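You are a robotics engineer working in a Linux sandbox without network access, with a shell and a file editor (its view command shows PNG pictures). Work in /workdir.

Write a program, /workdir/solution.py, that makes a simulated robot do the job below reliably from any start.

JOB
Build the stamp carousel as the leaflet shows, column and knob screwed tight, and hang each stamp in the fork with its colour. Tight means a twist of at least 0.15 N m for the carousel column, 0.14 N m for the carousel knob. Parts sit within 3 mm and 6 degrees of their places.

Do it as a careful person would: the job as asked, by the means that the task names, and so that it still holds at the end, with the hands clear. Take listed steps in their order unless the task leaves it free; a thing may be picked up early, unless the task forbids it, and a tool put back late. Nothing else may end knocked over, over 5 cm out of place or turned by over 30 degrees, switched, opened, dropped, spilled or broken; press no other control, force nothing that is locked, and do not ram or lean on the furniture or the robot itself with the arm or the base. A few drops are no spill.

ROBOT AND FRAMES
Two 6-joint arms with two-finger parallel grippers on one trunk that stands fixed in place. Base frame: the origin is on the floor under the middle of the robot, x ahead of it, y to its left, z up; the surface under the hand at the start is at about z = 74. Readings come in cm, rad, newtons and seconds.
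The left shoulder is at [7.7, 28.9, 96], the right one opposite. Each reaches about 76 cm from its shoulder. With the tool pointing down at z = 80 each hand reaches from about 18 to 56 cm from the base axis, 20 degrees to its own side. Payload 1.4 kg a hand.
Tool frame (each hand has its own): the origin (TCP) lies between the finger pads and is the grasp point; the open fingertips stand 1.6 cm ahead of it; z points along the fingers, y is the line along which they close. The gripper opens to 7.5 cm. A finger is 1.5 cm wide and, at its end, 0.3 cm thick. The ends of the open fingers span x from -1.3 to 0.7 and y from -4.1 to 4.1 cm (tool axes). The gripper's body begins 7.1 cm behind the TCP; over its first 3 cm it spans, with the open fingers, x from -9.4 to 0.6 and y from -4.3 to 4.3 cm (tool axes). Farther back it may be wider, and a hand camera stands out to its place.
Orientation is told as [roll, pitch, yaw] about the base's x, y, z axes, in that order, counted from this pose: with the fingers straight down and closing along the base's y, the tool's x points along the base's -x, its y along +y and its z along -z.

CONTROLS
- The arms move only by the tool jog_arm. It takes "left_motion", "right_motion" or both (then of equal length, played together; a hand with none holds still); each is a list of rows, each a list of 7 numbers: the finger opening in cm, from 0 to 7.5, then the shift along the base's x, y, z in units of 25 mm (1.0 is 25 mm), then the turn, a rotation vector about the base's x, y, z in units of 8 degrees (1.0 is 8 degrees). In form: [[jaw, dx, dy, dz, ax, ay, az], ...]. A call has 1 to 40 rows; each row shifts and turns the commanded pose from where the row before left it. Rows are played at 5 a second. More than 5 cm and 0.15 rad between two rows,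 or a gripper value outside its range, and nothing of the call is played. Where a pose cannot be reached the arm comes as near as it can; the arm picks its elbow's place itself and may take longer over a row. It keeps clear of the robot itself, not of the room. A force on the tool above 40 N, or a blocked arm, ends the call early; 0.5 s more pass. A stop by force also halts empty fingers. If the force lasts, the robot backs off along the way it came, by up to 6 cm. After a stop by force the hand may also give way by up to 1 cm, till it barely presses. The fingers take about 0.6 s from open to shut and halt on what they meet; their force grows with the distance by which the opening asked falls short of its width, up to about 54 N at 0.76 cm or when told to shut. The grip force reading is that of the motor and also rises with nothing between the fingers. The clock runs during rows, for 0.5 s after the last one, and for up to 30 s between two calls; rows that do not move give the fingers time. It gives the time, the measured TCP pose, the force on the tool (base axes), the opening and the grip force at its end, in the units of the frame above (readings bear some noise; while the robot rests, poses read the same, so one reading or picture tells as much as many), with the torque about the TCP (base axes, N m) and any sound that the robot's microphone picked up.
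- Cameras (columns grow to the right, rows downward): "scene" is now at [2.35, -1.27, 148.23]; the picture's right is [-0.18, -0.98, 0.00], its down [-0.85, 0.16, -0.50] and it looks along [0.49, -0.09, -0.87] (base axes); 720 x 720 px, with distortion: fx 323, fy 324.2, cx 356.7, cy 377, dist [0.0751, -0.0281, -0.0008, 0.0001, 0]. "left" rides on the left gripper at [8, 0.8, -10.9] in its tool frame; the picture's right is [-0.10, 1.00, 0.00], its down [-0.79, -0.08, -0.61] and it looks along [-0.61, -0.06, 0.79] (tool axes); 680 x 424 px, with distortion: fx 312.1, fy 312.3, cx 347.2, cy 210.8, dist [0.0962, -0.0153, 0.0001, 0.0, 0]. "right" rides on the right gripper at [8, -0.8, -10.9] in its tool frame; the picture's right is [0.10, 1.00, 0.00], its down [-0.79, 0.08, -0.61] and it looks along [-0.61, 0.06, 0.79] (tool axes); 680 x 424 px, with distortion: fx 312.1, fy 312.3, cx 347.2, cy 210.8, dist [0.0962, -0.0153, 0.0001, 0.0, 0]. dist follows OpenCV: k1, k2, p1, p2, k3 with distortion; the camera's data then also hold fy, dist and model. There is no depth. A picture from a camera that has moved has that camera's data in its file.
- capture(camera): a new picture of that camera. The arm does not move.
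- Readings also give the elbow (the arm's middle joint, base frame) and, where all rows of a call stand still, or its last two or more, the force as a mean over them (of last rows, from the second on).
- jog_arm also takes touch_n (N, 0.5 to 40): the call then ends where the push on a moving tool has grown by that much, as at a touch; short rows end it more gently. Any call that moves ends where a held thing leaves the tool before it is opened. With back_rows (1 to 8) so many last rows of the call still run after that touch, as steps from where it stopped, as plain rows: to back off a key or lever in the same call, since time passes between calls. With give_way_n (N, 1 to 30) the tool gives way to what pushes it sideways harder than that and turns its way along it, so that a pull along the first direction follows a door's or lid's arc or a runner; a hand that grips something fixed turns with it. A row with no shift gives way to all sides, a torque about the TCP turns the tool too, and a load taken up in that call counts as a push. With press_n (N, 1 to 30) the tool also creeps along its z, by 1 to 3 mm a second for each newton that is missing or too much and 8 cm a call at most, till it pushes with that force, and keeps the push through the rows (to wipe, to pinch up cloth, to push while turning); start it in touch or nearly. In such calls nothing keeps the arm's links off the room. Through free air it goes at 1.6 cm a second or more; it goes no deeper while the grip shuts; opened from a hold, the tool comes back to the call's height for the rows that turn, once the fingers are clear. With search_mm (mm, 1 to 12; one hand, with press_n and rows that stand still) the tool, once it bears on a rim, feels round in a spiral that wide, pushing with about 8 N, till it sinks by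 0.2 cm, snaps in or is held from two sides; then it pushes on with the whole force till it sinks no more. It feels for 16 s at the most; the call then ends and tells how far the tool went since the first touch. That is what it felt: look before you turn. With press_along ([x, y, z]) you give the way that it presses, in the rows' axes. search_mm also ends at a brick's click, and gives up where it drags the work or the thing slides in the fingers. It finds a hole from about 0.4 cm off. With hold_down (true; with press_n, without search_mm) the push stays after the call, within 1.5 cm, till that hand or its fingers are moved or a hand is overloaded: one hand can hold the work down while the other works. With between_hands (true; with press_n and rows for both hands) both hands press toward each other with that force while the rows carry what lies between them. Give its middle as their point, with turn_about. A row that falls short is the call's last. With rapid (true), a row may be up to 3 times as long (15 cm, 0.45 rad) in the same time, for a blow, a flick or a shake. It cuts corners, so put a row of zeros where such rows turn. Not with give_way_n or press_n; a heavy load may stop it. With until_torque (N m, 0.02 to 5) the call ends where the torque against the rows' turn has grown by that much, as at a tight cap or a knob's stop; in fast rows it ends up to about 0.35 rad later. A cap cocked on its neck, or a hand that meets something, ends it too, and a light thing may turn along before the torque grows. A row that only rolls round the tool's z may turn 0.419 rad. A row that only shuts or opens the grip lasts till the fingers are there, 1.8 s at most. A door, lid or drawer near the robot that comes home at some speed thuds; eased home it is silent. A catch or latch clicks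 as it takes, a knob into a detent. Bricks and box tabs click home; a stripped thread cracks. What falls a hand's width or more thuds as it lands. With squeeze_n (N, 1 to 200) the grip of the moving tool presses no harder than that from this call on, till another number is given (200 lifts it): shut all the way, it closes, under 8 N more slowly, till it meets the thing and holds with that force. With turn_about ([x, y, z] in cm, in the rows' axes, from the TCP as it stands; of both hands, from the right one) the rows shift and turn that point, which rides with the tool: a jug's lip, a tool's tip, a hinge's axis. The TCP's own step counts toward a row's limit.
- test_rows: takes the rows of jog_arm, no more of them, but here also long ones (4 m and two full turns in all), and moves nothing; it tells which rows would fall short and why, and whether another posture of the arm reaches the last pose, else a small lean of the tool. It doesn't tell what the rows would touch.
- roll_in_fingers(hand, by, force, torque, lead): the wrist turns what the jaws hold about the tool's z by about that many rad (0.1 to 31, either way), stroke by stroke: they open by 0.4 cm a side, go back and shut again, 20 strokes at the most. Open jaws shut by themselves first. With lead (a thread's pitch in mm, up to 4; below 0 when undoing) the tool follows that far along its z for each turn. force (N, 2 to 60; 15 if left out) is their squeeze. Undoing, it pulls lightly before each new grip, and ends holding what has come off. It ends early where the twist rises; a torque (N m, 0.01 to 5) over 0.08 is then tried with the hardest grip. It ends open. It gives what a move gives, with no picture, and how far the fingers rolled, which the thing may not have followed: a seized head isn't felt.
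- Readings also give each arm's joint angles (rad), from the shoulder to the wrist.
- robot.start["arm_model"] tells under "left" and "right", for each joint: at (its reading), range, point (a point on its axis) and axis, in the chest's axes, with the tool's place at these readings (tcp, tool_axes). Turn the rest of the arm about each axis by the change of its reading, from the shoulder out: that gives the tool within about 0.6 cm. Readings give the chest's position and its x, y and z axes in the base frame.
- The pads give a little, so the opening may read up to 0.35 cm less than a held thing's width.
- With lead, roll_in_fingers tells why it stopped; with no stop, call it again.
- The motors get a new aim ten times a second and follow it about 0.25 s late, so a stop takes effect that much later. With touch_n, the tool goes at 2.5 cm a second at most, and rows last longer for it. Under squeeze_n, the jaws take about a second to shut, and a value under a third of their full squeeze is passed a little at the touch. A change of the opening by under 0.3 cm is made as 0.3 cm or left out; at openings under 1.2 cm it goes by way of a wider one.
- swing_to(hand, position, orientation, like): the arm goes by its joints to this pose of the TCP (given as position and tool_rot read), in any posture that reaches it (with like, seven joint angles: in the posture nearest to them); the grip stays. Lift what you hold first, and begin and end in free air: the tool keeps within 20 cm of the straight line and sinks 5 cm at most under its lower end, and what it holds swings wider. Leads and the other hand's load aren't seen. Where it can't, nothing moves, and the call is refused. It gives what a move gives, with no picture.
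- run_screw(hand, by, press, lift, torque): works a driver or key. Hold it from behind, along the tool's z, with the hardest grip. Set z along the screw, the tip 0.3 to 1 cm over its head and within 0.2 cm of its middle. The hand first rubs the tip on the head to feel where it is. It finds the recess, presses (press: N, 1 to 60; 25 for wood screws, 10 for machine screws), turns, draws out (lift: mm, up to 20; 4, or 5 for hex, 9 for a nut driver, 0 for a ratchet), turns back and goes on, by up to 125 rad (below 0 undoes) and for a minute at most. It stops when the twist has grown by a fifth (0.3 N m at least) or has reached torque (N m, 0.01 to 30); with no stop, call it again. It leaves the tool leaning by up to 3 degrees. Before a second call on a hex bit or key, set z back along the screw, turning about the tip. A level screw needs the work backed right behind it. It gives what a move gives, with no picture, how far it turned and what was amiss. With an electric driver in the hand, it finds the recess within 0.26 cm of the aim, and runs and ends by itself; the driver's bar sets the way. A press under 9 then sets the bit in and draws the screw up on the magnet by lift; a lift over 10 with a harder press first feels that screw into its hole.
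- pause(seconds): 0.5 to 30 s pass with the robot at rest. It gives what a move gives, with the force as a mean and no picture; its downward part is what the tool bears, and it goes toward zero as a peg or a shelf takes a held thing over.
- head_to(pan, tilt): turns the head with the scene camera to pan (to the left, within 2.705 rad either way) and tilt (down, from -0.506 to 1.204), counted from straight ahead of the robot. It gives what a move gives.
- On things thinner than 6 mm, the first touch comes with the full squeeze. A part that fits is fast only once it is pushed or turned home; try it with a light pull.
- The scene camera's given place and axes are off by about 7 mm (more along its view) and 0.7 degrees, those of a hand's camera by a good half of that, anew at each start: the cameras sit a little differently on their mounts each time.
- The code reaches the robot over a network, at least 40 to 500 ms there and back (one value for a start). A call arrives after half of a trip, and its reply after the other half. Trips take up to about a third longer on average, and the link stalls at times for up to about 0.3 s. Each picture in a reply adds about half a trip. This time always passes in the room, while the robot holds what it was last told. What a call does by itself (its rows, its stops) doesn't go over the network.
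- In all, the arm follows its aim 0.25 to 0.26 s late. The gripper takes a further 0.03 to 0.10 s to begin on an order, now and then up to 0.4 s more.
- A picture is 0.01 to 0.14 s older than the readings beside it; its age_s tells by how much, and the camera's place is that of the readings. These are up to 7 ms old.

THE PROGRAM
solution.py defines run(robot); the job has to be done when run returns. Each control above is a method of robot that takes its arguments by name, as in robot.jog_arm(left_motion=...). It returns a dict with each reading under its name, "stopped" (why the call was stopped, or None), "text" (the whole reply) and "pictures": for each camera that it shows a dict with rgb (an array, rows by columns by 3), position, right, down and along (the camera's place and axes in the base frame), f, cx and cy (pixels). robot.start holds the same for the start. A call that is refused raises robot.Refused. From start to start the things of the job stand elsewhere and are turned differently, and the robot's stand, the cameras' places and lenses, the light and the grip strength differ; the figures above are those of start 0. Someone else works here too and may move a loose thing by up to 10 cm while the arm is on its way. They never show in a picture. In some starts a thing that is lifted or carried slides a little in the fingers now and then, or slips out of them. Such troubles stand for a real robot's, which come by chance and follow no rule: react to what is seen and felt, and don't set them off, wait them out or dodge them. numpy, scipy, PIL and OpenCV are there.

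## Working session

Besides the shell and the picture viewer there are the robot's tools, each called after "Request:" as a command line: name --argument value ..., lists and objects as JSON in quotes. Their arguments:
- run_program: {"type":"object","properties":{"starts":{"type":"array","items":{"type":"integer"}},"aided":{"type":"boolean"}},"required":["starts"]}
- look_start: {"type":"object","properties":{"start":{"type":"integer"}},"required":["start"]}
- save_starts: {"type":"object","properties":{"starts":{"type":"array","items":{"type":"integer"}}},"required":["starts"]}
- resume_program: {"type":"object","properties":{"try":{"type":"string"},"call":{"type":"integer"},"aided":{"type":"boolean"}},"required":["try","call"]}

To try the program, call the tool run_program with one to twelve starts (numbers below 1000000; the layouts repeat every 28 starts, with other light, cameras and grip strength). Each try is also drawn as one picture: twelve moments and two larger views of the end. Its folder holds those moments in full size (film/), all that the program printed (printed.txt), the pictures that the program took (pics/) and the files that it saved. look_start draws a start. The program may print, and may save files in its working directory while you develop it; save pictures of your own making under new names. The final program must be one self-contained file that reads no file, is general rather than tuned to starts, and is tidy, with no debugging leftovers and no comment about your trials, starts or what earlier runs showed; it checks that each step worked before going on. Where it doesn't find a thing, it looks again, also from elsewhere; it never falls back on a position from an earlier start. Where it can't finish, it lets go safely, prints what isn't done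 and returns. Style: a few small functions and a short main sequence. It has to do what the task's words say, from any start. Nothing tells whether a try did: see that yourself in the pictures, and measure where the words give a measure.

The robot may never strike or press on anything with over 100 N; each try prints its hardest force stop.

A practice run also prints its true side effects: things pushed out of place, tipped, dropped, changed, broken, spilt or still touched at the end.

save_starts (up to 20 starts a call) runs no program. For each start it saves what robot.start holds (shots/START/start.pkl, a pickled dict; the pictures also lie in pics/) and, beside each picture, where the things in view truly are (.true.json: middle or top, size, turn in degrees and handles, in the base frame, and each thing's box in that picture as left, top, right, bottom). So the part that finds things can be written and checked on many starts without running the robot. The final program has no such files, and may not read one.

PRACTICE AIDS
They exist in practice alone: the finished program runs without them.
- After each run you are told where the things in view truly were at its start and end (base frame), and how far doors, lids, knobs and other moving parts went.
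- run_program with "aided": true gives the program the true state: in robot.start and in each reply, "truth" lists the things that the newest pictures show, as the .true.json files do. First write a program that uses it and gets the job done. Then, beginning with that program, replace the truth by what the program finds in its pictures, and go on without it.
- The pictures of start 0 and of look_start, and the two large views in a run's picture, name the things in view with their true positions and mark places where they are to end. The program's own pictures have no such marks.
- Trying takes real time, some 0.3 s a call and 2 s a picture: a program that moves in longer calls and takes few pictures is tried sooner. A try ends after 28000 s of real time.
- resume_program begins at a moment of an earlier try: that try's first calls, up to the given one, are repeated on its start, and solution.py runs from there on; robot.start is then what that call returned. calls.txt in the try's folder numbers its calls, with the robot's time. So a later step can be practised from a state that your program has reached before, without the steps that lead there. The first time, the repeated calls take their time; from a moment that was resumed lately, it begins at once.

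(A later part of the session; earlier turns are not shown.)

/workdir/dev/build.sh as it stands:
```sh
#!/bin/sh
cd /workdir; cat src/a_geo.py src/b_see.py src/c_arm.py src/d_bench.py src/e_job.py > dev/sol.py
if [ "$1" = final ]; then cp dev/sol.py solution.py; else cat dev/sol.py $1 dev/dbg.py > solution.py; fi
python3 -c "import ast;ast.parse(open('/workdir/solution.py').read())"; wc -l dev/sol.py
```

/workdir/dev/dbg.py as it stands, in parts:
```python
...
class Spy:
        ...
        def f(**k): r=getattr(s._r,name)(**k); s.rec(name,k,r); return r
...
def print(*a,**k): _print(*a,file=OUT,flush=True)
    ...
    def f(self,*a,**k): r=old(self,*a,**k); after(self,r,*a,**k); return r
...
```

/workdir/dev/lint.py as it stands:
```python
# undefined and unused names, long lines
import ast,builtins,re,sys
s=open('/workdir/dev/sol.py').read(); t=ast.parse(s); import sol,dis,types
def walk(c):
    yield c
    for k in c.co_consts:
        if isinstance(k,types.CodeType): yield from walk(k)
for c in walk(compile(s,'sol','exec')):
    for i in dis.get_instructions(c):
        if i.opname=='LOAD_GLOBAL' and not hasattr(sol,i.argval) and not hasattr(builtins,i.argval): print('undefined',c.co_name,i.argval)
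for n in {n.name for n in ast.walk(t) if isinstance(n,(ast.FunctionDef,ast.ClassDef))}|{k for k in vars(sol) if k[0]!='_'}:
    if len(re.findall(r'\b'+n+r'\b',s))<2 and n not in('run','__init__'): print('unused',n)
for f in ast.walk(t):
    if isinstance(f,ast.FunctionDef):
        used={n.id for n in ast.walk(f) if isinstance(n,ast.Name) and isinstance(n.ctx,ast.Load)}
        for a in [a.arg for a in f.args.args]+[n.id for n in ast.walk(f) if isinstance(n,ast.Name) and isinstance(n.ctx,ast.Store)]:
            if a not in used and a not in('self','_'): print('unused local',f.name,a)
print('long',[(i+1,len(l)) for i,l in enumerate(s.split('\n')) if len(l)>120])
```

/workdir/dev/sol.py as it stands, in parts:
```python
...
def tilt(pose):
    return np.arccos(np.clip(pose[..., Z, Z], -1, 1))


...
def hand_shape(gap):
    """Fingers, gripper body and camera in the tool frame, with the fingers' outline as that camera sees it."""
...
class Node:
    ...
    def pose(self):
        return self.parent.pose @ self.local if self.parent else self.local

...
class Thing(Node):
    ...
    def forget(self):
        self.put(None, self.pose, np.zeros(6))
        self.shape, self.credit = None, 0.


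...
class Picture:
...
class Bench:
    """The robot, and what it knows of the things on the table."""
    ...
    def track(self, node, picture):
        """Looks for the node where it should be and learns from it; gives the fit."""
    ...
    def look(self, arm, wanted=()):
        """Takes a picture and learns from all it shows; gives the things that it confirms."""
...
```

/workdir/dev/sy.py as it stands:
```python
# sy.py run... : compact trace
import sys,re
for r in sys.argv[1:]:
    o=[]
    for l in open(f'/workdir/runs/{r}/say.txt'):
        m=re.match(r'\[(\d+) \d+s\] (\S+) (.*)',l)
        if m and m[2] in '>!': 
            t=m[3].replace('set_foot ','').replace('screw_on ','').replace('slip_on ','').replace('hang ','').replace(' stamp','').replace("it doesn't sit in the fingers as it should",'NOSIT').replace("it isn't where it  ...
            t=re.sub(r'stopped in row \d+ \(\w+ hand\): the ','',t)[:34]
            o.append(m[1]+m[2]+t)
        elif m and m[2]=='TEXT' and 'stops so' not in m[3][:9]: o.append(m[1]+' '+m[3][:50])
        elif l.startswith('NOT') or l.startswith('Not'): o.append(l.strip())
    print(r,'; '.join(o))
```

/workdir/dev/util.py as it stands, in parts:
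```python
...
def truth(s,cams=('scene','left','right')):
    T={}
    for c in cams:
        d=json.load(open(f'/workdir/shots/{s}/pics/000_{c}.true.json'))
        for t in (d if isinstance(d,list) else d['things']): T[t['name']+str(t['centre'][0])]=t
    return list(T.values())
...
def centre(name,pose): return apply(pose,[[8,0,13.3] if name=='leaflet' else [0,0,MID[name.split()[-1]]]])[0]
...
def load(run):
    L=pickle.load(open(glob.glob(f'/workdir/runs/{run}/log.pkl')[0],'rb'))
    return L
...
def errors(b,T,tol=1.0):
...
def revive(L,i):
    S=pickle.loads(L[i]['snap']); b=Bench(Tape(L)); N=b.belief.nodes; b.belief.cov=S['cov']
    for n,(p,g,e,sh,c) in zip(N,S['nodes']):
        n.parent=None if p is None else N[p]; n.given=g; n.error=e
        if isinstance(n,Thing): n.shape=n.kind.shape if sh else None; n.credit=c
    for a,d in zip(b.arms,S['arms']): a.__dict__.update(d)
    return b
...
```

View /workdir/view/a.png

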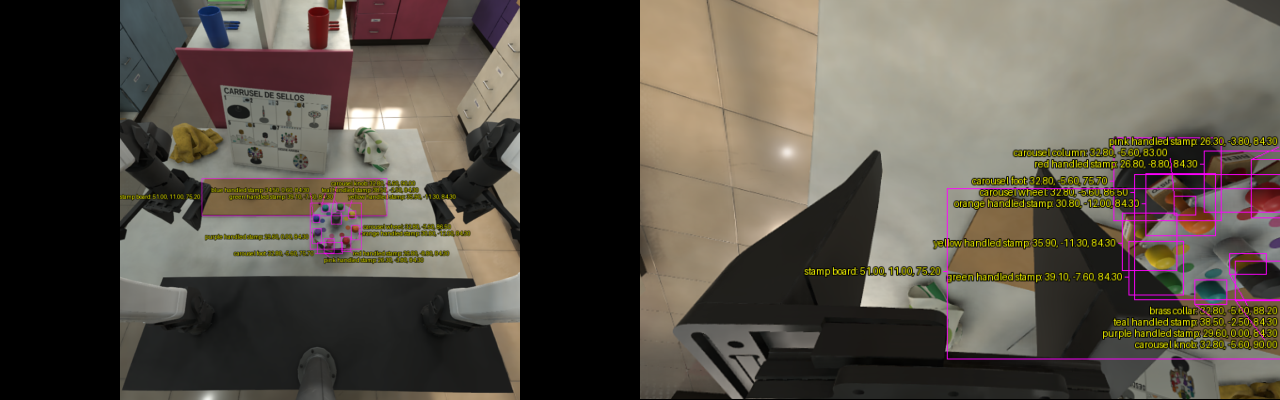

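```bash
cd /workdir; dev/build.sh final; (cd dev; python3 lint.py); cp -r src src_032; grep -n "open(\|truth\|pickle\|print(" solution.py
```

```text
1785 dev/sol.py
long []
1723:            print(f"Setback with the {thing.name}: {setback}")
1785:    print("Not in place: " + ", ".join(undone) if undone else "The carousel is built and all stamps hang.")
```

Request:
run_program --starts '[113,114,116,118,119,122,123,124,126,131,135,138]'

```text
start 113: the program ran to its end; ended at 1333 s after 762 calls; force stops 0; side effects: none; picture: runs/032_start113/film.png
truly, at the start (base frame, cm): carousel foot middle [51.0, 6.0, 76.3], turned -90.0 degrees; brass collar middle [51.9, -38.2, 74.6], turned -42.0 degrees; brass collar middle [46.1, -13.6, 75.2], turned -163.0 degrees; red handled stamp middle [32.8, 29.0, 77.2], turned -80.0 degrees; orange handled stamp middle [42.8, -20.2, 77.8], turned -169.0 degrees; yellow handled stamp middle [32.7, 17.7, 77.2], turned 12.0 degrees; green handled stamp middle [34.0, 35.5, 77.2], turned 9.0 degrees; teal handled stamp middle [54.4, 46.1, 77.4], turned 118.0 degrees; blue handled stamp middle [65.6, -26.6, 75.3], turned 40.0 degrees; purple handled stamp middle [46.5, -27.0, 77.8], turned -90.0 degrees; pink handled stamp middle [57.2, -18.2, 77.8], turned 12.0 degrees; carousel wheel middle [51.0, 23.0, 76.5], turned -90.0 degrees; carousel column middle [47.0, -5.5, 81.4], turned -90.0 degrees; carousel knob middle [61.1, -11.8, 75.4], turned -23.0 degrees; stamp board middle [51.0, 6.0, 75.2], turned -90.0 degrees
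truly, at the end (base frame, cm): carousel foot middle [32.7, -5.4, 75.7], turned -116.0 degrees; brass collar middle [32.7, -5.4, 88.2], turned -163.0 degrees; red handled stamp middle [28.7, -10.6, 84.3], turned -37.0 degrees; orange handled stamp middle [33.6, -12.1, 84.3], turned 7.0 degrees; yellow handled stamp middle [37.8, -9.2, 84.3], turned 53.0 degrees; green handled stamp middle [39.1, -4.4, 84.3], turned 98.0 degrees; teal handled stamp middle [36.6, -0.1, 84.3], turned 143.0 degrees; blue handled stamp middle [31.8, 1.1, 84.3], turned -171.0 degrees; purple handled stamp middle [27.4, -1.4, 84.3], turned -127.0 degrees; pink handled stamp middle [25.9, -6.2, 84.3], turned -82.0 degrees; carousel wheel middle [32.7, -5.4, 86.5], turned -127.0 degrees; carousel column middle [32.7, -5.4, 83.0], turned -44.0 degrees; carousel knob middle [32.7, -5.4, 90.0], turned 80.0 degrees; stamp board middle [51.0, 6.0, 75.2], turned -90.0 degrees
The carousel is built and all stamps hang.

start 114: the program ran to its end; ended at 1293 s after 778 calls; force stops 0; side effects: none; picture: runs/032_start114/film.png
truly, at the start (base frame, cm): carousel foot middle [56.0, -4.0, 76.3], turned -90.0 degrees; brass collar middle [65.8, -28.7, 74.9], turned -112.0 degrees; brass collar middle [47.2, -27.6, 75.2], turned -177.0 degrees; red handled stamp middle [35.2, 13.4, 77.2], turned 22.0 degrees; orange handled stamp middle [47.7, -22.5, 77.8], turned -98.0 degrees; yellow handled stamp middle [58.0, 25.5, 77.8], turned -90.0 degrees; green handled stamp middle [34.5, 30.3, 77.2], turned -58.0 degrees; teal handled stamp middle [58.3, 32.9, 77.8], turned -176.0 degrees; purple handled stamp middle [48.2, -38.5, 77.8], turned -91.0 degrees; pink handled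 stamp middle [64.7, -19.3, 77.8], turned 81.0 degrees; carousel wheel middle [56.0, 13.0, 76.5], turned -90.0 degrees; carousel column middle [52.0, -15.5, 81.4], turned -90.0 degrees; stamp board middle [56.0, -4.0, 75.2], turned -90.0 degrees
truly, at the end (base frame, cm): carousel foot middle [31.8, -7.9, 75.7], turned -65.0 degrees; brass collar middle [31.8, -7.9, 88.2], turned -55.0 degrees; red handled stamp middle [27.0, -12.5, 84.3], turned -46.0 degrees; orange handled stamp middle [31.7, -14.8, 84.3], turned -3.0 degrees; yellow handled stamp middle [36.4, -12.6, 84.3], turned 47.0 degrees; green handled stamp middle [38.3, -8.1, 84.3], turned 89.0 degrees; teal handled stamp middle [36.5, -3.2, 84.3], turned 134.0 degrees; blue handled stamp middle [31.8, -1.4, 84.3], turned 180.0 degrees; purple handled stamp middle [27.1, -3.2, 84.3], turned -135.0 degrees; pink handled stamp middle [25.1, -7.8, 84.3], turned -89.0 degrees; carousel wheel middle [31.8, -7.9, 86.5], turned -136.0 degrees; carousel column middle [31.8, -7.9, 83.0], turned -42.0 degrees; carousel knob middle [31.8, -7.9, 90.0], turned 132.0 degrees
Setback with the second collar: no hand can get at it
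The carousel is built and all stamps hang.

start 116: the program ran to its end; ended at 1365 s after 820 calls; force stops 0; side effects: none; picture: runs/032_start116/film.png
truly, at the start (base frame, cm): carousel foot middle [51.0, 1.0, 76.3], turned -90.0 degrees; brass collar middle [50.1, -35.6, 75.2], turned 152.0 degrees; brass collar middle [44.2, -20.0, 75.2], turned 123.0 degrees; red handled stamp middle [46.5, 36.0, 77.8], turned -90.0 degrees; orange handled stamp middle [46.5, -25.5, 77.8], turned -90.0 degrees; yellow handled stamp middle [51.0, 30.6, 77.8], turned -172.0 degrees; green handled stamp middle [36.0, 32.4, 75.3], turned -28.0 degrees; teal handled stamp middle [53.7, 37.2, 77.8], turned 100.0 degrees; blue handled stamp middle [51.6, -22.7, 77.8], turned -136.0 degrees; purple handled stamp middle [42.9, -33.8, 77.8], turned -89.0 degrees; pink handled stamp middle [59.3, -36.2, 77.8], turned 60.0 degrees; carousel wheel middle [51.0, 18.0, 76.5], turned -90.0 degrees; carousel column middle [47.0, -10.5, 81.4], turned -90.0 degrees; carousel knob middle [60.8, -8.5, 75.5], turned 175.0 degrees; stamp board middle [51.0, 1.0, 75.2], turned -90.0 degrees
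truly, at the end (base frame, cm): carousel foot middle [32.8, -5.9, 75.7], turned -114.0 degrees; brass collar middle [32.8, -5.9, 88.2], turned 166.0 degrees; red handled stamp middle [29.9, -11.8, 84.3], turned -26.0 degrees; orange handled stamp middle [34.9, -12.2, 84.3], turned 19.0 degrees; yellow handled stamp middle [38.7, -8.8, 84.3], turned 64.0 degrees; green handled stamp middle [39.1, -3.7, 84.3], turned 110.0 degrees; teal handled stamp middle [35.6, 0.1, 84.3], turned 156.0 degrees; blue handled stamp middle [30.5, 0.4, 84.3], turned -160.0 degrees; purple handled stamp middle [26.7, -3.0, 84.3], turned -121.0 degrees; pink handled stamp middle [26.6, -8.1, 84.3], turned -71.0 degrees; carousel wheel middle [32.8, -5.9, 86.5], turned -115.0 degrees; carousel column middle [32.8, -5.9, 83.0], turned 114.0 degrees; carousel knob middle [32.8, -5.9, 90.0], turned -50.0 degrees
Setback with the foot: stopped in row 8 (left hand): the held thing left the tool; the commanded pose is now the measured one
The carousel is built and all stamps hang.

start 118: the program ran to its end; ended at 1396 s after 816 calls; force stops 0; side effects: none; picture: runs/032_start118/film.png
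truly, at the start (base frame, cm): carousel foot middle [56.0, 11.0, 76.3], turned -90.0 degrees; brass collar middle [55.5, -28.0, 74.9], turned -48.0 degrees; brass collar middle [50.8, -8.0, 75.2], turned -145.0 degrees; red handled stamp middle [33.7, 36.1, 77.2], turned -86.0 degrees; orange handled stamp middle [50.2, -13.6, 77.8], turned 153.0 degrees; yellow handled stamp middle [41.4, 24.9, 77.2], turned -102.0 degrees; green handled stamp middle [51.0, 45.1, 77.8], turned -173.0 degrees; blue handled stamp middle [59.2, -9.5, 77.8], turned 71.0 degrees; purple handled stamp middle [49.6, -23.2, 77.8], turned 52.0 degrees; pink handled stamp middle [56.2, 1.5, 77.8], turned 93.0 degrees; carousel wheel middle [56.0, 28.0, 76.5], turned -90.0 degrees; carousel column middle [52.0, -0.5, 81.4], turned -90.0 degrees; carousel knob middle [63.4, -14.9, 75.6], turned 124.0 degrees; stamp board middle [56.0, 11.0, 75.2], turned -90.0 degrees
truly, at the end (base frame, cm): carousel foot middle [32.4, -5.6, 75.7], turned -129.0 degrees; brass collar middle [32.3, -5.7, 88.2], turned -145.0 degrees; red handled stamp middle [26.5, -8.9, 84.3], turned -64.0 degrees; orange handled stamp middle [30.5, -12.0, 84.3], turned -17.0 degrees; yellow handled stamp middle [35.5, -11.5, 84.3], turned 29.0 degrees; green handled stamp middle [38.7, -7.5, 84.3], turned 75.0 degrees; teal handled stamp middle [38.0, -2.6, 84.3], turned 119.0 degrees; blue handled stamp middle [34.2, 0.6, 84.3], turned 163.0 degrees; purple handled stamp middle [29.1, 0.1, 84.3], turned -151.0 degrees; pink handled stamp middle [26.1, -3.8, 84.3], turned -107.0 degrees; carousel wheel middle [32.4, -5.7, 86.5], turned -151.0 degrees; carousel column middle [32.4, -5.6, 83.0], turned 39.0 degrees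; carousel knob middle [32.4, -5.6, 90.0], turned -125.0 degrees; stamp board middle [56.0, 11.0, 75.2], turned -90.0 degrees
Setback with the teal stamp: it isn't in its place
The carousel is built and all stamps hang.

start 119: the program ran to its end; ended at 1231 s after 747 calls; force stops 0; side effects: none; picture: runs/032_start119/film.png
truly, at the start (base frame, cm): carousel foot middle [56.0, -4.0, 76.3], turned -90.0 degrees; brass collar middle [64.4, -31.2, 75.2], turned -171.0 degrees; brass collar middle [50.1, -20.1, 75.2], turned 86.0 degrees; red handled stamp middle [37.7, 27.5, 77.2], turned 19.0 degrees; orange handled stamp middle [48.3, -31.9, 77.8], turned 20.0 degrees; yellow handled stamp middle [52.0, 31.7, 77.8], turned -24.0 degrees; green handled stamp middle [38.3, 11.3, 77.2], turned 13.0 degrees; teal handled stamp middle [58.0, 31.0, 77.8], turned -90.0 degrees; blue handled stamp middle [64.4, -15.7, 77.8], turned -167.0 degrees; purple handled stamp middle [51.5, -37.0, 77.8], turned -90.0 degrees; pink handled stamp middle [56.4, -17.9, 77.8], turned -70.0 degrees; carousel wheel middle [56.0, 13.0, 76.5], turned -90.0 degrees; carousel column middle [52.0, -15.5, 81.4], turned -90.0 degrees; carousel knob middle [58.6, -42.5, 75.5], turned -30.0 degrees
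truly, at the end (base frame, cm): carousel foot middle [33.0, -7.6, 75.7], turned -53.0 degrees; brass collar middle [33.0, -7.6, 88.2], turned 111.0 degrees; red handled stamp middle [28.3, -12.4, 84.3], turned -44.0 degrees; orange handled stamp middle [33.1, -14.2, 84.3], turned 2.0 degrees; yellow handled stamp middle [37.6, -12.1, 84.3], turned 46.0 degrees; green handled stamp middle [39.4, -7.6, 84.3], turned 90.0 degrees; teal handled stamp middle [37.8, -2.7, 84.3], turned 135.0 degrees; blue handled stamp middle [32.9, -0.9, 84.3], turned -179.0 degrees; purple handled stamp middle [28.3, -3.0, 84.3], turned -135.0 degrees; pink handled stamp middle [26.3, -7.7, 84.3], turned -89.0 degrees; carousel wheel middle [33.0, -7.6, 86.5], turned -135.0 degrees; carousel column middle [33.0, -7.6, 83.0], turned 130.0 degrees; carousel knob middle [33.0, -7.6, 90.0], turned 161.0 degrees
The carousel is built and all stamps hang.

start 122: the program ran to its end; ended at 1334 s after 792 calls; force stops 0; side effects: none; picture: runs/032_start122/film.png
truly, at the start (base frame, cm): carousel foot middle [56.0, -4.0, 76.3], turned -90.0 degrees; brass collar middle [60.2, -46.3, 74.6], turned -49.0 degrees; brass collar middle [48.2, -26.2, 75.2], turned -69.0 degrees; red handled stamp middle [41.5, 25.1, 75.3], turned -65.0 degrees; orange handled stamp middle [51.4, -20.8, 77.8], turned 97.0 degrees; yellow handled stamp middle [58.9, 25.3, 77.8], turned -86.0 degrees; green handled stamp middle [51.5, 25.5, 77.8], turned -90.0 degrees; teal handled stamp middle [58.0, 31.0, 77.8], turned -90.0 degrees; blue handled stamp middle [71.1, -17.7, 75.3], turned -168.0 degrees; purple handled stamp middle [51.5, -37.0, 77.8], turned -90.0 degrees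; pink handled stamp middle [55.4, -31.8, 77.8], turned -157.0 degrees; carousel wheel middle [56.0, 13.0, 76.5], turned -90.0 degrees; carousel column middle [52.0, -15.5, 81.4], turned -90.0 degrees; carousel knob middle [68.2, -30.6, 75.0], turned -100.0 degrees
truly, at the end (base frame, cm): carousel foot middle [32.2, -6.8, 75.7], turned -52.0 degrees; brass collar middle [32.2, -6.8, 88.2], turned -27.0 degrees; red handled stamp middle [28.4, -12.3, 84.3], turned -35.0 degrees; orange handled stamp middle [33.4, -13.2, 84.3], turned 10.0 degrees; yellow handled stamp middle [37.6, -10.5, 84.3], turned 58.0 degrees; green handled stamp middle [38.7, -5.4, 84.3], turned 100.0 degrees; teal handled stamp middle [35.9, -1.1, 84.3], turned 146.0 degrees; blue handled stamp middle [30.9, -0.4, 84.3], turned -169.0 degrees; purple handled stamp middle [26.7, -3.1, 84.3], turned -124.0 degrees; pink handled stamp middle [25.7, -8.0, 84.3], turned -81.0 degrees; carousel wheel middle [32.2, -6.7, 86.5], turned -124.0 degrees; carousel column middle [32.2, -6.8, 83.0], turned -44.0 degrees; carousel knob middle [32.2, -6.8, 90.0], turned 34.0 degrees
The carousel is built and all stamps hang.

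start 123: the program ran to its end; ended at 1293 s after 708 calls; force stops 0; side effects: none; picture: runs/032_start123/film.png
truly, at the start (base frame, cm): carousel foot middle [51.0, -4.0, 76.3], turned -90.0 degrees; brass collar middle [57.0, -21.3, 75.2], turned -33.0 degrees; brass collar middle [43.4, -23.6, 75.2], turned 25.0 degrees; red handled stamp middle [28.6, 26.1, 77.2], turned -33.0 degrees; orange handled stamp middle [46.5, -30.5, 77.8], turned -90.0 degrees; yellow handled stamp middle [53.0, 25.5, 77.8], turned -90.0 degrees; green handled stamp middle [29.8, 20.5, 77.2], turned 39.0 degrees; teal handled stamp middle [53.0, 31.0, 77.8], turned -90.0 degrees; blue handled stamp middle [58.6, -13.4, 77.8], turned 160.0 degrees; purple handled stamp middle [46.5, -37.0, 77.8], turned -90.0 degrees; pink handled stamp middle [50.2, -47.0, 77.2], turned -64.0 degrees; carousel wheel middle [51.0, 13.0, 76.5], turned -90.0 degrees; carousel column middle [47.0, -15.5, 81.4], turned -90.0 degrees; carousel knob middle [59.9, -27.1, 75.6], turned 141.0 degrees; stamp board middle [51.0, -4.0, 75.2], turned -90.0 degrees
truly, at the end (base frame, cm): carousel foot middle [32.4, -6.8, 75.7], turned -67.0 degrees; brass collar middle [32.5, -6.8, 88.2], turned 33.0 degrees; red handled stamp middle [27.9, -11.6, 84.3], turned -42.0 degrees; orange handled stamp middle [32.6, -13.3, 84.3], turned -1.0 degrees; yellow handled stamp middle [37.2, -11.2, 84.3], turned 47.0 degrees; green handled stamp middle [38.9, -6.5, 84.3], turned 91.0 degrees; teal handled stamp middle [36.9, -1.9, 84.3], turned 136.0 degrees; blue handled stamp middle [32.2, -0.3, 84.3], turned -176.0 degrees; purple handled stamp middle [27.5, -2.2, 84.3], turned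 -133.0 degrees; pink handled stamp middle [25.9, -7.0, 84.3], turned -88.0 degrees; carousel wheel middle [32.4, -6.8, 86.5], turned -134.0 degrees; carousel column middle [32.4, -6.8, 83.0], turned 14.0 degrees; carousel knob middle [32.4, -6.8, 90.0], turned -61.0 degrees
The carousel is built and all stamps hang.

start 124: the program ran to its end; ended at 1956 s after 978 calls; force stops 0; side effects: none; picture: runs/032_start124/film.png
truly, at the start (base frame, cm): carousel foot middle [51.0, -4.0, 76.3], turned -90.0 degrees; brass collar middle [62.3, -32.9, 74.6], turned -124.0 degrees; brass collar middle [46.2, -24.9, 75.2], turned 75.0 degrees; red handled stamp middle [30.0, 12.4, 77.2], turned 156.0 degrees; orange handled stamp middle [46.5, -30.5, 77.8], turned -90.0 degrees; yellow handled stamp middle [53.7, 29.6, 77.8], turned -165.0 degrees; green handled stamp middle [40.0, 32.1, 77.5], turned 151.0 degrees; teal handled stamp middle [48.6, 32.8, 77.8], turned 125.0 degrees; blue handled stamp middle [47.7, -43.4, 77.6], turned -40.0 degrees; purple handled stamp middle [43.2, -35.0, 77.8], turned -28.0 degrees; pink handled stamp middle [63.3, -39.9, 77.2], turned -40.0 degrees; carousel wheel middle [51.0, 13.0, 76.5], turned -90.0 degrees; carousel column middle [47.0, -15.5, 81.4], turned -90.0 degrees; carousel knob middle [57.3, -24.0, 75.6], turned 87.0 degrees; stamp board middle [51.0, -4.0, 75.2], turned -90.0 degrees
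truly, at the end (base frame, cm): carousel foot middle [32.0, -7.0, 75.7], turned -70.0 degrees; brass collar middle [32.0, -7.0, 88.2], turned -36.0 degrees; red handled stamp middle [29.9, -13.2, 84.3], turned -19.0 degrees; orange handled stamp middle [34.9, -13.0, 84.3], turned 25.0 degrees; yellow handled stamp middle [38.3, -9.1, 84.3], turned 72.0 degrees; green handled stamp middle [40.0, 32.1, 77.5], turned 151.0 degrees; teal handled stamp middle [34.1, -0.7, 84.3], turned 162.0 degrees; blue handled stamp middle [29.1, -1.0, 84.3], turned -153.0 degrees; purple handled stamp middle [25.9, -4.8, 84.3], turned -108.0 degrees; pink handled stamp middle [26.0, -9.9, 84.3], turned -64.0 degrees; carousel wheel middle [32.0, -7.0, 86.5], turned -109.0 degrees; carousel column middle [32.0, -7.0, 83.0], turned -27.0 degrees; carousel knob middle [32.0, -7.0, 90.0], turned -132.0 degrees
Setback with the green stamp: no hand can get at it
Setback with the green stamp: no hand can get at it
Setback with the green stamp: no hand can get at it
Setback with the green stamp: no hand can get at it
Setback with the green stamp: no hand can get at it
Setback with the green stamp: no hand can get at it
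Setback with the green stamp: no hand can get at it
Setback with the green stamp: no hand can get at it
Not in place: green stamp

start 126: the program ran to its end; ended at 1470 s after 857 calls; force stops 0; side effects: none; picture: runs/032_start126/film.png
truly, at the start (base frame, cm): carousel foot middle [51.0, -4.0, 76.3], turned -90.0 degrees; brass collar middle [54.2, -32.9, 75.2], turned -33.0 degrees; brass collar middle [44.9, -26.9, 75.2], turned -142.0 degrees; red handled stamp middle [37.7, 13.3, 77.2], turned -91.0 degrees; orange handled stamp middle [45.9, -33.0, 77.8], turned 153.0 degrees; yellow handled stamp middle [53.0, 25.5, 77.8], turned -90.0 degrees; green handled stamp middle [36.4, 20.4, 77.2], turned 40.0 degrees; teal handled stamp middle [53.0, 31.0, 77.8], turned -90.0 degrees; blue handled stamp middle [66.7, -29.1, 75.3], turned -103.0 degrees; purple handled stamp middle [46.1, -47.4, 75.3], turned -77.0 degrees; pink handled stamp middle [58.8, -20.1, 77.8], turned -160.0 degrees; carousel wheel middle [51.0, 13.0, 76.5], turned -90.0 degrees; carousel column middle [47.0, -15.5, 81.4], turned -90.0 degrees; carousel knob middle [61.0, -44.3, 75.0], turned -146.0 degrees
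truly, at the end (base frame, cm): carousel foot middle [33.5, -5.1, 75.7], turned -99.0 degrees; brass collar middle [33.5, -5.1, 88.2], turned -123.0 degrees; red handled stamp middle [28.3, -9.0, 84.3], turned -53.0 degrees; orange handled stamp middle [32.6, -11.8, 84.3], turned -8.0 degrees; yellow handled stamp middle [37.4, -10.4, 84.3], turned 38.0 degrees; green handled stamp middle [40.0, -6.0, 84.3], turned 81.0 degrees; teal handled stamp middle [38.8, -1.2, 84.3], turned 125.0 degrees; blue handled stamp middle [34.6, 1.6, 84.3], turned 172.0 degrees; purple handled stamp middle [29.6, 0.1, 84.3], turned -143.0 degrees; pink handled stamp middle [27.1, -4.2, 84.3], turned -100.0 degrees; carousel wheel middle [33.5, -5.1, 86.5], turned -144.0 degrees; carousel column middle [33.5, -5.1, 83.0], turned 35.0 degrees; carousel knob middle [33.5, -5.1, 90.0], turned -21.0 degrees; stamp board middle [51.0, -4.0, 75.2], turned -90.0 degrees
Setback with the yellow stamp: it isn't in its place
The carousel is built and all stamps hang.

start 131: the program ran to its end; ended at 1894 s after 828 calls; force stops 0; side effects: none; picture: runs/032_start131/film.png
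truly, at the start (base frame, cm): carousel foot middle [56.0, 6.0, 76.3], turned -90.0 degrees; brass collar middle [57.2, -35.9, 74.6], turned 104.0 degrees; brass collar middle [52.0, -12.5, 75.2], turned -90.0 degrees; red handled stamp middle [39.0, 24.1, 77.2], turned 157.0 degrees; orange handled stamp middle [47.1, -16.2, 77.8], turned -134.0 degrees; yellow handled stamp middle [58.7, 37.4, 77.8], turned 21.0 degrees; green handled stamp middle [41.0, 43.5, 75.3], turned 168.0 degrees; teal handled stamp middle [60.6, 50.8, 75.3], turned 81.0 degrees; blue handled stamp middle [54.4, -20.1, 77.8], turned 92.0 degrees; purple handled stamp middle [47.7, -28.1, 77.8], turned 145.0 degrees; pink handled stamp middle [52.5, -35.7, 77.2], turned -92.0 degrees; carousel wheel middle [56.0, 23.0, 76.5], turned -90.0 degrees; carousel column middle [52.0, -5.5, 81.4], turned -90.0 degrees; carousel knob middle [68.6, -23.6, 75.0], turned -165.0 degrees; stamp board middle [56.0, 6.0, 75.2], turned -90.0 degrees
truly, at the end (base frame, cm): carousel foot middle [32.7, -6.4, 75.7], turned -120.0 degrees; brass collar middle [32.7, -6.4, 88.2], turned 100.0 degrees; red handled stamp middle [27.0, -9.8, 84.3], turned -56.0 degrees; orange handled stamp middle [31.0, -12.8, 84.3], turned -15.0 degrees; yellow handled stamp middle [36.1, -12.2, 84.3], turned 32.0 degrees; green handled stamp middle [39.1, -8.1, 84.3], turned 76.0 degrees; teal handled stamp middle [38.4, -3.0, 84.3], turned 120.0 degrees; blue handled stamp middle [34.3, -0.1, 84.3], turned 165.0 degrees; purple handled stamp middle [29.5, -0.7, 84.3], turned -151.0 degrees; pink handled stamp middle [26.2, -4.6, 84.3], turned -104.0 degrees; carousel wheel middle [32.7, -6.4, 86.5], turned -150.0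 degrees; carousel column middle [32.7, -6.4, 83.0], turned 26.0 degrees; carousel knob middle [32.7, -6.4, 90.0], turned -21.0 degrees
Setback with the purple stamp: stopped in row 5 (right hand): the held thing left the tool; the commanded pose is now the measured one
Setback with the green stamp: it isn't where it was
The carousel is built and all stamps hang.

start 135: the program ran to its end; ended at 1302 s after 710 calls; force stops 0; side effects: none; picture: runs/032_start135/film.png
truly, at the start (base frame, cm): carousel foot middle [51.0, -4.0, 76.3], turned -90.0 degrees; brass collar middle [59.7, -35.2, 75.2], turned 30.0 degrees; brass collar middle [44.4, -23.5, 75.2], turned -103.0 degrees; red handled stamp middle [35.2, 11.2, 77.2], turned -122.0 degrees; orange handled stamp middle [42.7, -30.6, 77.8], turned -140.0 degrees; yellow handled stamp middle [53.8, 24.7, 77.8], turned 84.0 degrees; green handled stamp middle [42.5, 30.5, 77.8], turned 163.0 degrees; teal handled stamp middle [54.8, 29.1, 77.8], turned 100.0 degrees; blue handled stamp middle [50.9, -47.2, 77.2], turned -4.0 degrees; purple handled stamp middle [46.5, -37.0, 77.8], turned -90.0 degrees; pink handled stamp middle [52.1, -31.6, 77.8], turned 39.0 degrees; carousel wheel middle [51.0, 13.0, 76.5], turned -90.0 degrees; carousel column middle [47.0, -15.5, 81.4], turned -90.0 degrees; carousel knob middle [52.6, -16.4, 75.6], turned -25.0 degrees; stamp board middle [51.0, -4.0, 75.2], turned -90.0 degrees
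truly, at the end (base frame, cm): carousel foot middle [33.1, -5.0, 75.7], turned -76.0 degrees; brass collar middle [33.1, -5.0, 88.2], turned -95.0 degrees; red handled stamp middle [29.6, -10.4, 84.3], turned -30.0 degrees; orange handled stamp middle [34.5, -11.4, 84.3], turned 14.0 degrees; yellow handled stamp middle [38.7, -8.5, 84.3], turned 59.0 degrees; green handled stamp middle [39.7, -3.5, 84.3], turned 109.0 degrees; teal handled stamp middle [36.7, 0.8, 84.3], turned 148.0 degrees; blue handled stamp middle [31.6, 1.2, 84.3], turned -166.0 degrees; purple handled stamp middle [27.6, -1.6, 84.3], turned -123.0 degrees; pink handled stamp middle [26.8, -6.3, 84.3], turned -77.0 degrees; carousel wheel middle [33.1, -5.0, 86.5], turned -122.0 degrees; carousel column middle [33.1, -5.0, 83.0], turned 6.0 degrees; carousel knob middle [33.1, -5.0, 90.0], turned -168.0 degrees; stamp board middle [51.0, -4.0, 75.2], turned -90.0 degrees
Setback with the red stamp: no clear way
The carousel is built and all stamps hang.

start 138: the program ran to its end; ended at 1449 s after 921 calls; force stops 0; side effects: none; picture: runs/032_start138/film.png
truly, at the start (base frame, cm): carousel foot middle [51.0, -4.0, 76.3], turned -90.0 degrees; brass collar middle [52.0, -45.4, 74.6], turned 14.0 degrees; brass collar middle [47.0, -22.5, 75.2], turned -90.0 degrees; red handled stamp middle [26.2, 20.9, 77.2], turned -10.0 degrees; orange handled stamp middle [43.7, -27.7, 77.8], turned 166.0 degrees; yellow handled stamp middle [48.2, 24.8, 77.8], turned -141.0 degrees; green handled stamp middle [38.7, 14.0, 77.2], turned -96.0 degrees; teal handled stamp middle [53.9, 32.6, 77.8], turned -7.0 degrees; blue handled stamp middle [59.5, -15.6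, 77.8], turned -60.0 degrees; purple handled stamp middle [42.2, -36.2, 77.8], turned -83.0 degrees; pink handled stamp middle [66.2, -29.9, 75.3], turned 79.0 degrees; carousel wheel middle [51.0, 13.0, 76.5], turned -90.0 degrees; carousel column middle [47.0, -15.5, 81.4], turned -90.0 degrees; carousel knob middle [61.1, -23.1, 75.4], turned -94.0 degrees; stamp board middle [51.0, -4.0, 75.2], turned -90.0 degrees
truly, at the end (base frame, cm): carousel foot middle [32.7, -6.9, 75.7], turned -62.0 degrees; brass collar middle [32.7, -6.9, 88.2], turned -67.0 degrees; red handled stamp middle [30.3, -12.9, 84.3], turned -22.0 degrees; orange handled stamp middle [35.4, -12.9, 84.3], turned 24.0 degrees; yellow handled stamp middle [38.9, -9.3, 84.3], turned 71.0 degrees; green handled stamp middle [38.7, -4.2, 84.3], turned 116.0 degrees; teal handled stamp middle [35.2, -0.7, 84.3], turned 157.0 degrees; blue handled stamp middle [30.1, -0.9, 84.3], turned -158.0 degrees; purple handled stamp middle [26.6, -4.5, 84.3], turned -113.0 degrees; pink handled stamp middle [26.7, -9.5, 84.3], turned -64.0 degrees; carousel wheel middle [32.7, -6.9, 86.5], turned -112.0 degrees; carousel column middle [32.7, -6.9, 83.0], turned 111.0 degrees; carousel knob middle [32.7, -6.9, 90.0], turned 130.0 degrees
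Setback with the foot: stopped in row 6 (right hand): the held thing left the tool; the commanded pose is now the measured one
Setback with the pink stamp: it isn't in its place
The carousel is built and all stamps hang.
```

```bash
cd /workdir/dev; python3 sy.py 027_start40 | cut -c1-700; ls ../runs/032_start124 ../runs/032_start124/pics | head -14; cat ../runs/032_start124/printed.txt | head -3
```

```text
027_start40 17>foot; 27>set_down right foot; 37>foot; 37>column; 194>c1; 234>wheel; 269>c2; 302>knob; 311>set_down right knob; 463>red; 497>teal; 526>orange; 554>blue; 598>yellow; 641>purple; 672>green; 679!green the fingers missed it; 685>green; 687!green GONE; 690>pink; 702>set_down right pink; 752>green
../runs/032_start124:
calls.txt
film
film.png
pics
printed.txt
solution.py

../runs/032_start124/pics:
000_left.json
000_left.png
000_right.json
000_right.png
000_scene.json
Setback with the green stamp: no hand can get at it
Setback with the green stamp: no hand can get at it
Setback with the green stamp: no hand can get at it
```

```bash
cd /workdir/dev; cat > t1.py <<'E'
from util import *
print([(t['centre'],t['yaw'],t['tilt']) for t in truth(12) if 'green' in t['name']])
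for s in range(28): print(s,[(t['name'][:6],t['tilt']) for t in truth(s) if 3<t['tilt']<80 and 'leaf' not in t['name']],end=' ')
L=load('027_start40')
for i in (17,672,752):
    b=revive(L,i); s=b.things['green stamp']; print(s.pose[:3,3],np.degrees(tilt(s.pose)),centre('stamp',s.pose))
E
python3 t1.py; ls ../runs/032_start124/pics | tail -5; grep -c capture ../runs/032_start124/calls.txt; tail -300 ../runs/032_start124/calls.txt | head -5 | cut -c1-200
```

```text
[([40.0, 32.1, 77.5], 151.0, 20)]
0 [] 1 [('teal h', 17), ('carous', 16)] 2 [('brass ', 21), ('blue h', 13)] 3 [] 4 [('carous', 18)] 5 [('blue h', 17), ('carous', 17)] 6 [('brass ', 18)] 7 [('carous', 23)] 8 [('blue h', 14)] 9 [] 10 [] 11 [] 12 [('green ', 20), ('blue h', 14)] 13 [('carous', 19)] 14 [] 15 [] 16 [] 17 [('teal h', 12), ('blue h', 14)] 18 [('teal h', 16)] 19 [] 20 [] 21 [('carous', 21)] 22 [] 23 [] 24 [('teal h', 14)] 25 [] 26 [('carous', 15)] 27 [('teal h', 14)] [ 63.86 -39.76  74.39] 32.33055399804241 [ 62.19 -40.14  77.09]
[ 64.37 -39.97  73.77] 32.05144181192936 [ 62.71 -40.35  76.48]
[41.24 31.93 74.31] 18.22026784231168 [40.36 32.41 77.35]
992_left.png
996_scene.json
996_scene.png
997_right.json
997_right.png
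326
679 1243.9 s capture
680 1246.9 s jog_arm
681 1247.1 s capture
682 1248.4 s jog_arm
683 1249.3 s jog_arm
```

View /workdir/runs/032_start124/film.png

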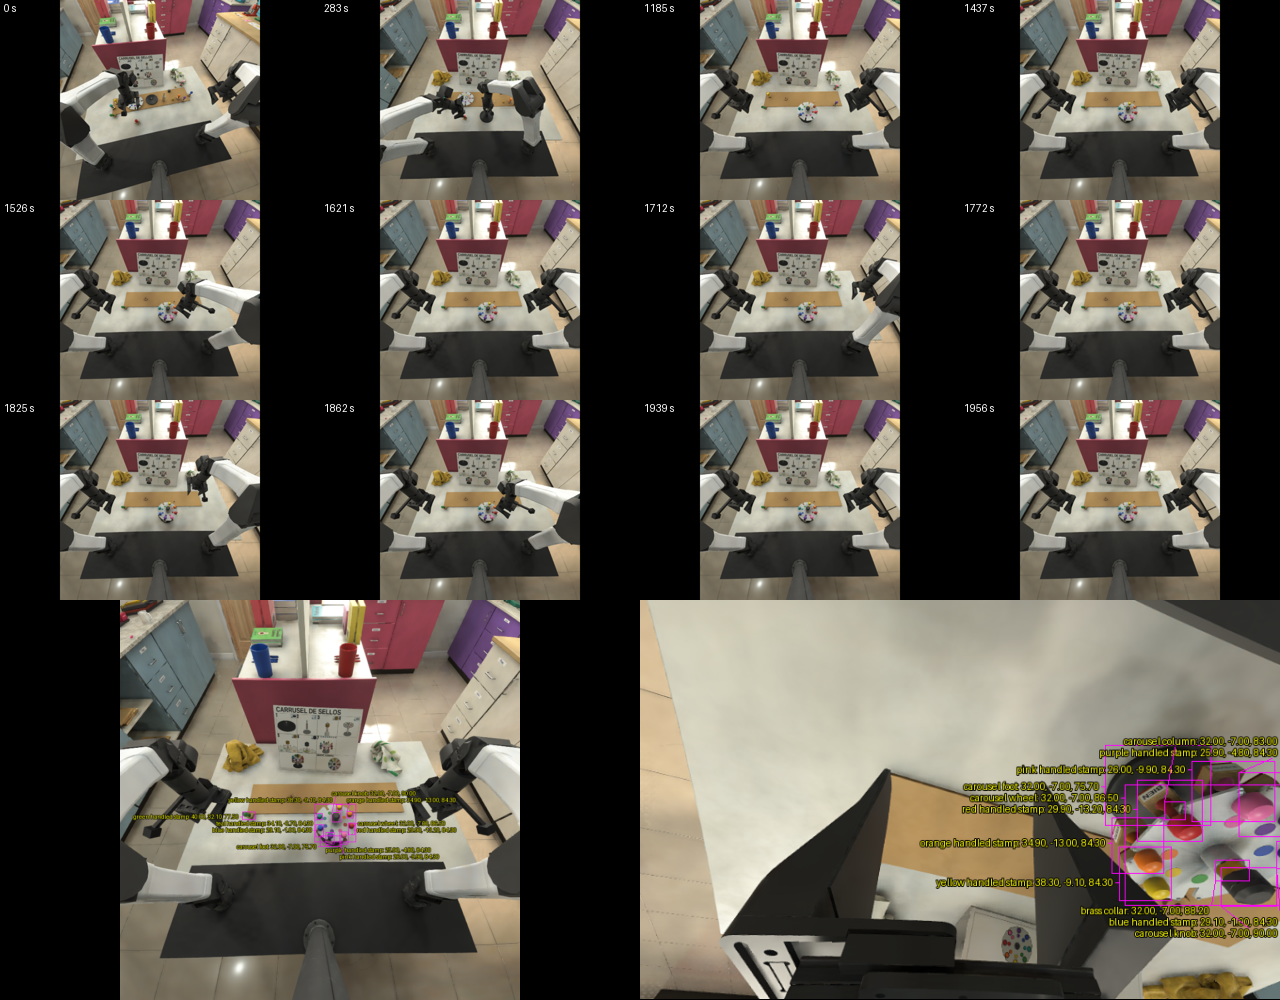

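```bash
cd /workdir/dev; cat ../runs/032_start124/pics/997_right.json | tr -d ' \n' | cut -c1-500; echo; cat > rp.py <<'E'
# replay the saved pictures of a run without log
from util import *
import os
class Pics:
    Refused=KeyError
    def __init__(s,run,layout):
        s.d=f'/workdir/runs/{run}/pics/'; s.F=sorted((f[:-4] for f in os.listdir(s.d) if f.endswith('.png')),key=lambda f:int(f.split('_')[0]))
        s.start=pickle.load(open(f'/workdir/shots/{layout}/start.pkl','rb'))
    def capture(s,camera):
        d=json.load(open(s.d+s.f+'.json')); d['rgb']=cv2.imread(s.d+s.f+'.png')[:,:,::-1].copy(); return dict(pictures={camera:d})
    def seek(s,b,f):
        s.f=f; return {'left':b.left,'right':b.right,'scene':None}[f.split('_')[1]]
E
python3 -c "
from rp import *
p=Pics('032_start124',12); print(' '.join(f.replace('_','')[:len(f.split('_')[0])+1] for f in p.F[:12]+p.F[-150:]))"
```

```text
{"position":[30.58,-43.44,105.46],"right":[0.0981,0.9947,0.0318],"down":[0.8279,-0.0993,0.552],"along":[0.5522,-0.0278,-0.8332],"f":312.1,"cx":347.2,"cy":210.8,"fy":312.3,"dist":[0.0962,-0.0153,0.0001,0.0,0],"model":"radial","age_s":0.043}

000s 000l 000r 007s 010l 011l 013r 014r 020s 023r 025r 029r 727s 729r 731r 736r 738r 739r 742r 748r 752r 755s 756s 757s 758r 759l 761r 763r 768r 770r 775r 778s 780r 782r 785r 787r 788r 791r 796r 800r 803s 804s 805s 808l 809l 810l 811l 812l 815s 816s 819r 820r 821r 822r 823r 824r 827s 828s 829r 830l 832s 833r 837s 838l 842s 843r 847s 848l 852s 853r 857s 858l 862s 863r 867s 868l 871s 872s 875l 876l 877l 878l 879l 882s 883s 886r 887r 888r 889r 890r 891r 894s 895s 896r 897l 899s 900r 904s 905l 909s 910r 914s 915l 919s 920r 924s 925l 929s 930r 934s 935l 938s 939s 942l 943l 944l 945l 946l 949s 950s 953r 954r 955r 956r 957r 958r 961s 962s 963r 964l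 966s 967r 971s 972l 976s 977r 981s 982l 986s 987r 991s 992l 996s 997r 1001s 1002l 1005s 1006s 1009l 1010l 1011l 1012l 1013l 1016s 1017s 1020r 1021r 1022r 1023r 1024r 1025r 1028s
```

Request:
save_starts --starts '[124]'

```text
shots/124: start.pkl, pics/000_scene.true.json, pics/000_right.true.json, pics/000_left.true.json
```

```bash
cd /workdir/dev; cat > t1.py <<'E'
from rp import *
p=Pics('032_start124',124); b=Bench(p); g=b.things['green stamp']
def st(f): print(f,'green',bool(g.shape),centre('stamp',g.pose).round(1),'tilt %d'%np.degrees(tilt(g.pose)),'credit %.2f rec %.2f'%(g.credit,g.record))
b.look(p.seek(b,'007_scene'),b.things.values()); st('007')
for f,h in (('010_left','011_left'),('013_right','014_right')):
    a=p.seek(b,f); b.track(a.tool,b.capture(a)); p.seek(b,h); b.look(a,[t for t in b.things.values() if t.kind.width or not t.shape]); st(h)
print(errors(b,truth(12)))
for n,t in b.things.items():
    if t.kind.width and t is not g: t.forget()
for a in b.arms: a.tool.shape=hand_shape(7.5)
old=Picture.fit
def fit(s,node,*a):
    f=old(s,node,*a)
    if node is g and f.pose is not None: C.append('%s t%d %.2f/%.1f'%(centre('stamp',f.pose)[:2].round().astype(int),np.degrees(tilt(f.pose)),f.quality,f.shown))
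    return f
Picture.fit=fit
for f in ('829_right','830_left'): b.capture(p.seek(b,f))
pickle.dump([(n.given,n.error) for n in b.belief.nodes],open('t1.pkl','wb'))
for f in p.F:
    if 827<=int(f.split('_')[0])<=868: C=[]; b.look(p.seek(b,f),[g]); st(f); print('    ',*C)
E
python3 t1.py | cut -c1-330
```

```text
007 green True [ 63.7 -40.2  75.9] tilt 105 credit 0.75 rec 0.75
011_left green True [ 63.7 -40.2  75.9] tilt 105 credit 0.75 rec 0.75
014_right green True [ 63.7 -40.2  75.8] tilt 104 credit 0.39 rec 0.75
leaflet:MISS green:76.6/85/-15 pink:3.2/89/-6
827_scene green True [ 63.7 -40.2  75.8] tilt 104 credit 0.31 rec 0.75
     [ 64 -40] t104 0.35/1.0 [39 33] t0 0.58/1.0 [39 33] t0 0.59/1.0 [39 33] t0 0.53/1.0 [39 -5] t0 0.44/1.0 [39 -5] t0 0.37/1.0 [39 -5] t0 0.43/1.0 [ 73 -41] t0 0.41/1.0 [ 73 -41] t0 0.37/1.0 [ 73 -41] t0 0.33/1.0 [76 12] t0 0.49/1.0 [76 12] t0 0.51/1.0 [76 12] t0 0.36/1.0 [ 77 -41] t93 0.47/1.0 [ 77 -41] t89 0.45/1.0 [ 76 -40]
828_scene green True [ 63.7 -40.2  75.8] tilt 104 credit 0.29 rec 0.75
     [ 64 -40] t104 0.33/1.0 [39 33] t0 0.54/1.0 [39 33] t0 0.58/1.0 [39 33] t0 0.51/1.0 [39 -5] t0 0.45/1.0 [39 -5] t0 0.48/1.0 [39 -5] t0 0.48/1.0 [ 73 -41] t0 0.38/1.0 [ 73 -41] t0 0.40/1.0 [ 73 -41] t0 0.38/1.0 [75 12] t0 0.48/1.0 [76 12] t0 0.52/1.0 [76 12] t0 0.52/1.0 [72 -7] t0 0.50/1.0 [71 -8] t0 0.41/1.0 [72 -7] t0 0.52
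829_right green True [ 63.7 -40.2  75.8] tilt 104 credit 0.29 rec 0.75
     [ 63 -40] t105 0.28/0.4 [40  3] t21 0.14/1.0 [40  3] t22 0.18/1.0 [41  5] t20 0.29/1.0 [70 -7] t0 0.44/0.8 [70 -7] t0 0.45/0.8 [70 -7] t0 0.35/0.8 [44  9] t96 0.40/0.8 [42  9] t98 0.40/1.0 [46 12] t90 0.37/0.8 [78 -4] t94 0.40/0.4 [78 -5] t94 0.39/0.5 [74 -4] t93 0.52/0.7
830_left green True [ 63.7 -40.3  75.8] tilt 104 credit 0.29 rec 0.75
     [39 33] t0 0.40/1.0 [39 33] t0 0.42/1.0 [39 33] t0 0.42/1.0 [ 40 -15] t17 0.37/1.0 [ 40 -14] t24 0.32/1.0 [ 40 -14] t33 -0.55/1.0 [ 44 -22] t90 0.40/0.8 [ 42 -22] t93 0.51/1.0 [ 42 -22] t97 0.43/1.0 [41 34] t94 0.39/1.0 [40 33] t103 0.52/1.0 [40 33] t97 0.38/1.0 [40 33] t97 0.47/1.0 [40 32] t97 0.29/1.0 [40 33] t89 0.44/1.0
832_scene green True [39.7 32.6 77.4] tilt 18 credit 0.89 rec 0.89
     [ 64 -40] t104 0.15/1.0 [40 33] t18 0.89/1.0 [39 33] t0 0.58/1.0 [39 33] t0 0.52/1.0 [39 -5] t0 0.36/1.0 [39 -5] t0 0.45/1.0 [39 -5] t0 0.42/1.0 [75 12] t0 0.46/1.0 [75 12] t0 0.47/1.0 [76 12] t0 0.52/1.0 [40 33] t18 0.89/1.0
833_right green True [39.7 32.6 77.4] tilt 18 credit 0.89 rec 0.89
    
837_scene green True [39.7 32.6 77.4] tilt 18 credit 0.90 rec 0.90
     [40 33] t18 0.90/1.0
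838_left green True [39.7 32.5 77.5] tilt 19 credit 0.90 rec 0.90
     [40 33] t19 0.82/0.5
842_scene green True [39.7 32.5 77.4] tilt 19 credit 0.92 rec 0.92
     [40 33] t19 0.92/1.0
843_right green True [39.7 32.5 77.5] tilt 19 credit 0.86 rec 0.92
     [40 33] t19 0.90/0.8
847_scene green True [39.7 32.5 77.5] tilt 19 credit 0.90 rec 0.92
     [40 33] t19 0.90/1.0
848_left green True [39.7 32.5 77.5] tilt 19 credit 0.90 rec 0.92
    
852_scene green True [39.7 32.5 77.5] tilt 19 credit 0.90 rec 0.92
     [40 33] t19 0.91/0.5
853_right green True [39.7 32.5 77.5] tilt 19 credit 0.90 rec 0.92
    
857_scene green True [39.7 32.5 77.5] tilt 19 credit 0.90 rec 0.92
     [40 33] t19 0.38/0.5
858_left green True [39.7 32.5 77.5] tilt 19 credit 0.81 rec 0.92
     [40 32] t19 0.81/1.0
862_scene green True [39.7 32.5 77.5] tilt 19 credit 0.81 rec 0.92
    
863_right green True [39.7 32.5 77.5] tilt 19 credit 0.81 rec 0.92
    
867_scene green True [39.7 32.5 77.5] tilt 19 credit 0.81 rec 0.92
    
868_left green True [39.7 32.5 77.5] tilt 19 credit 0.80 rec 0.92
     [40 32] t19 0.80/1.0
```

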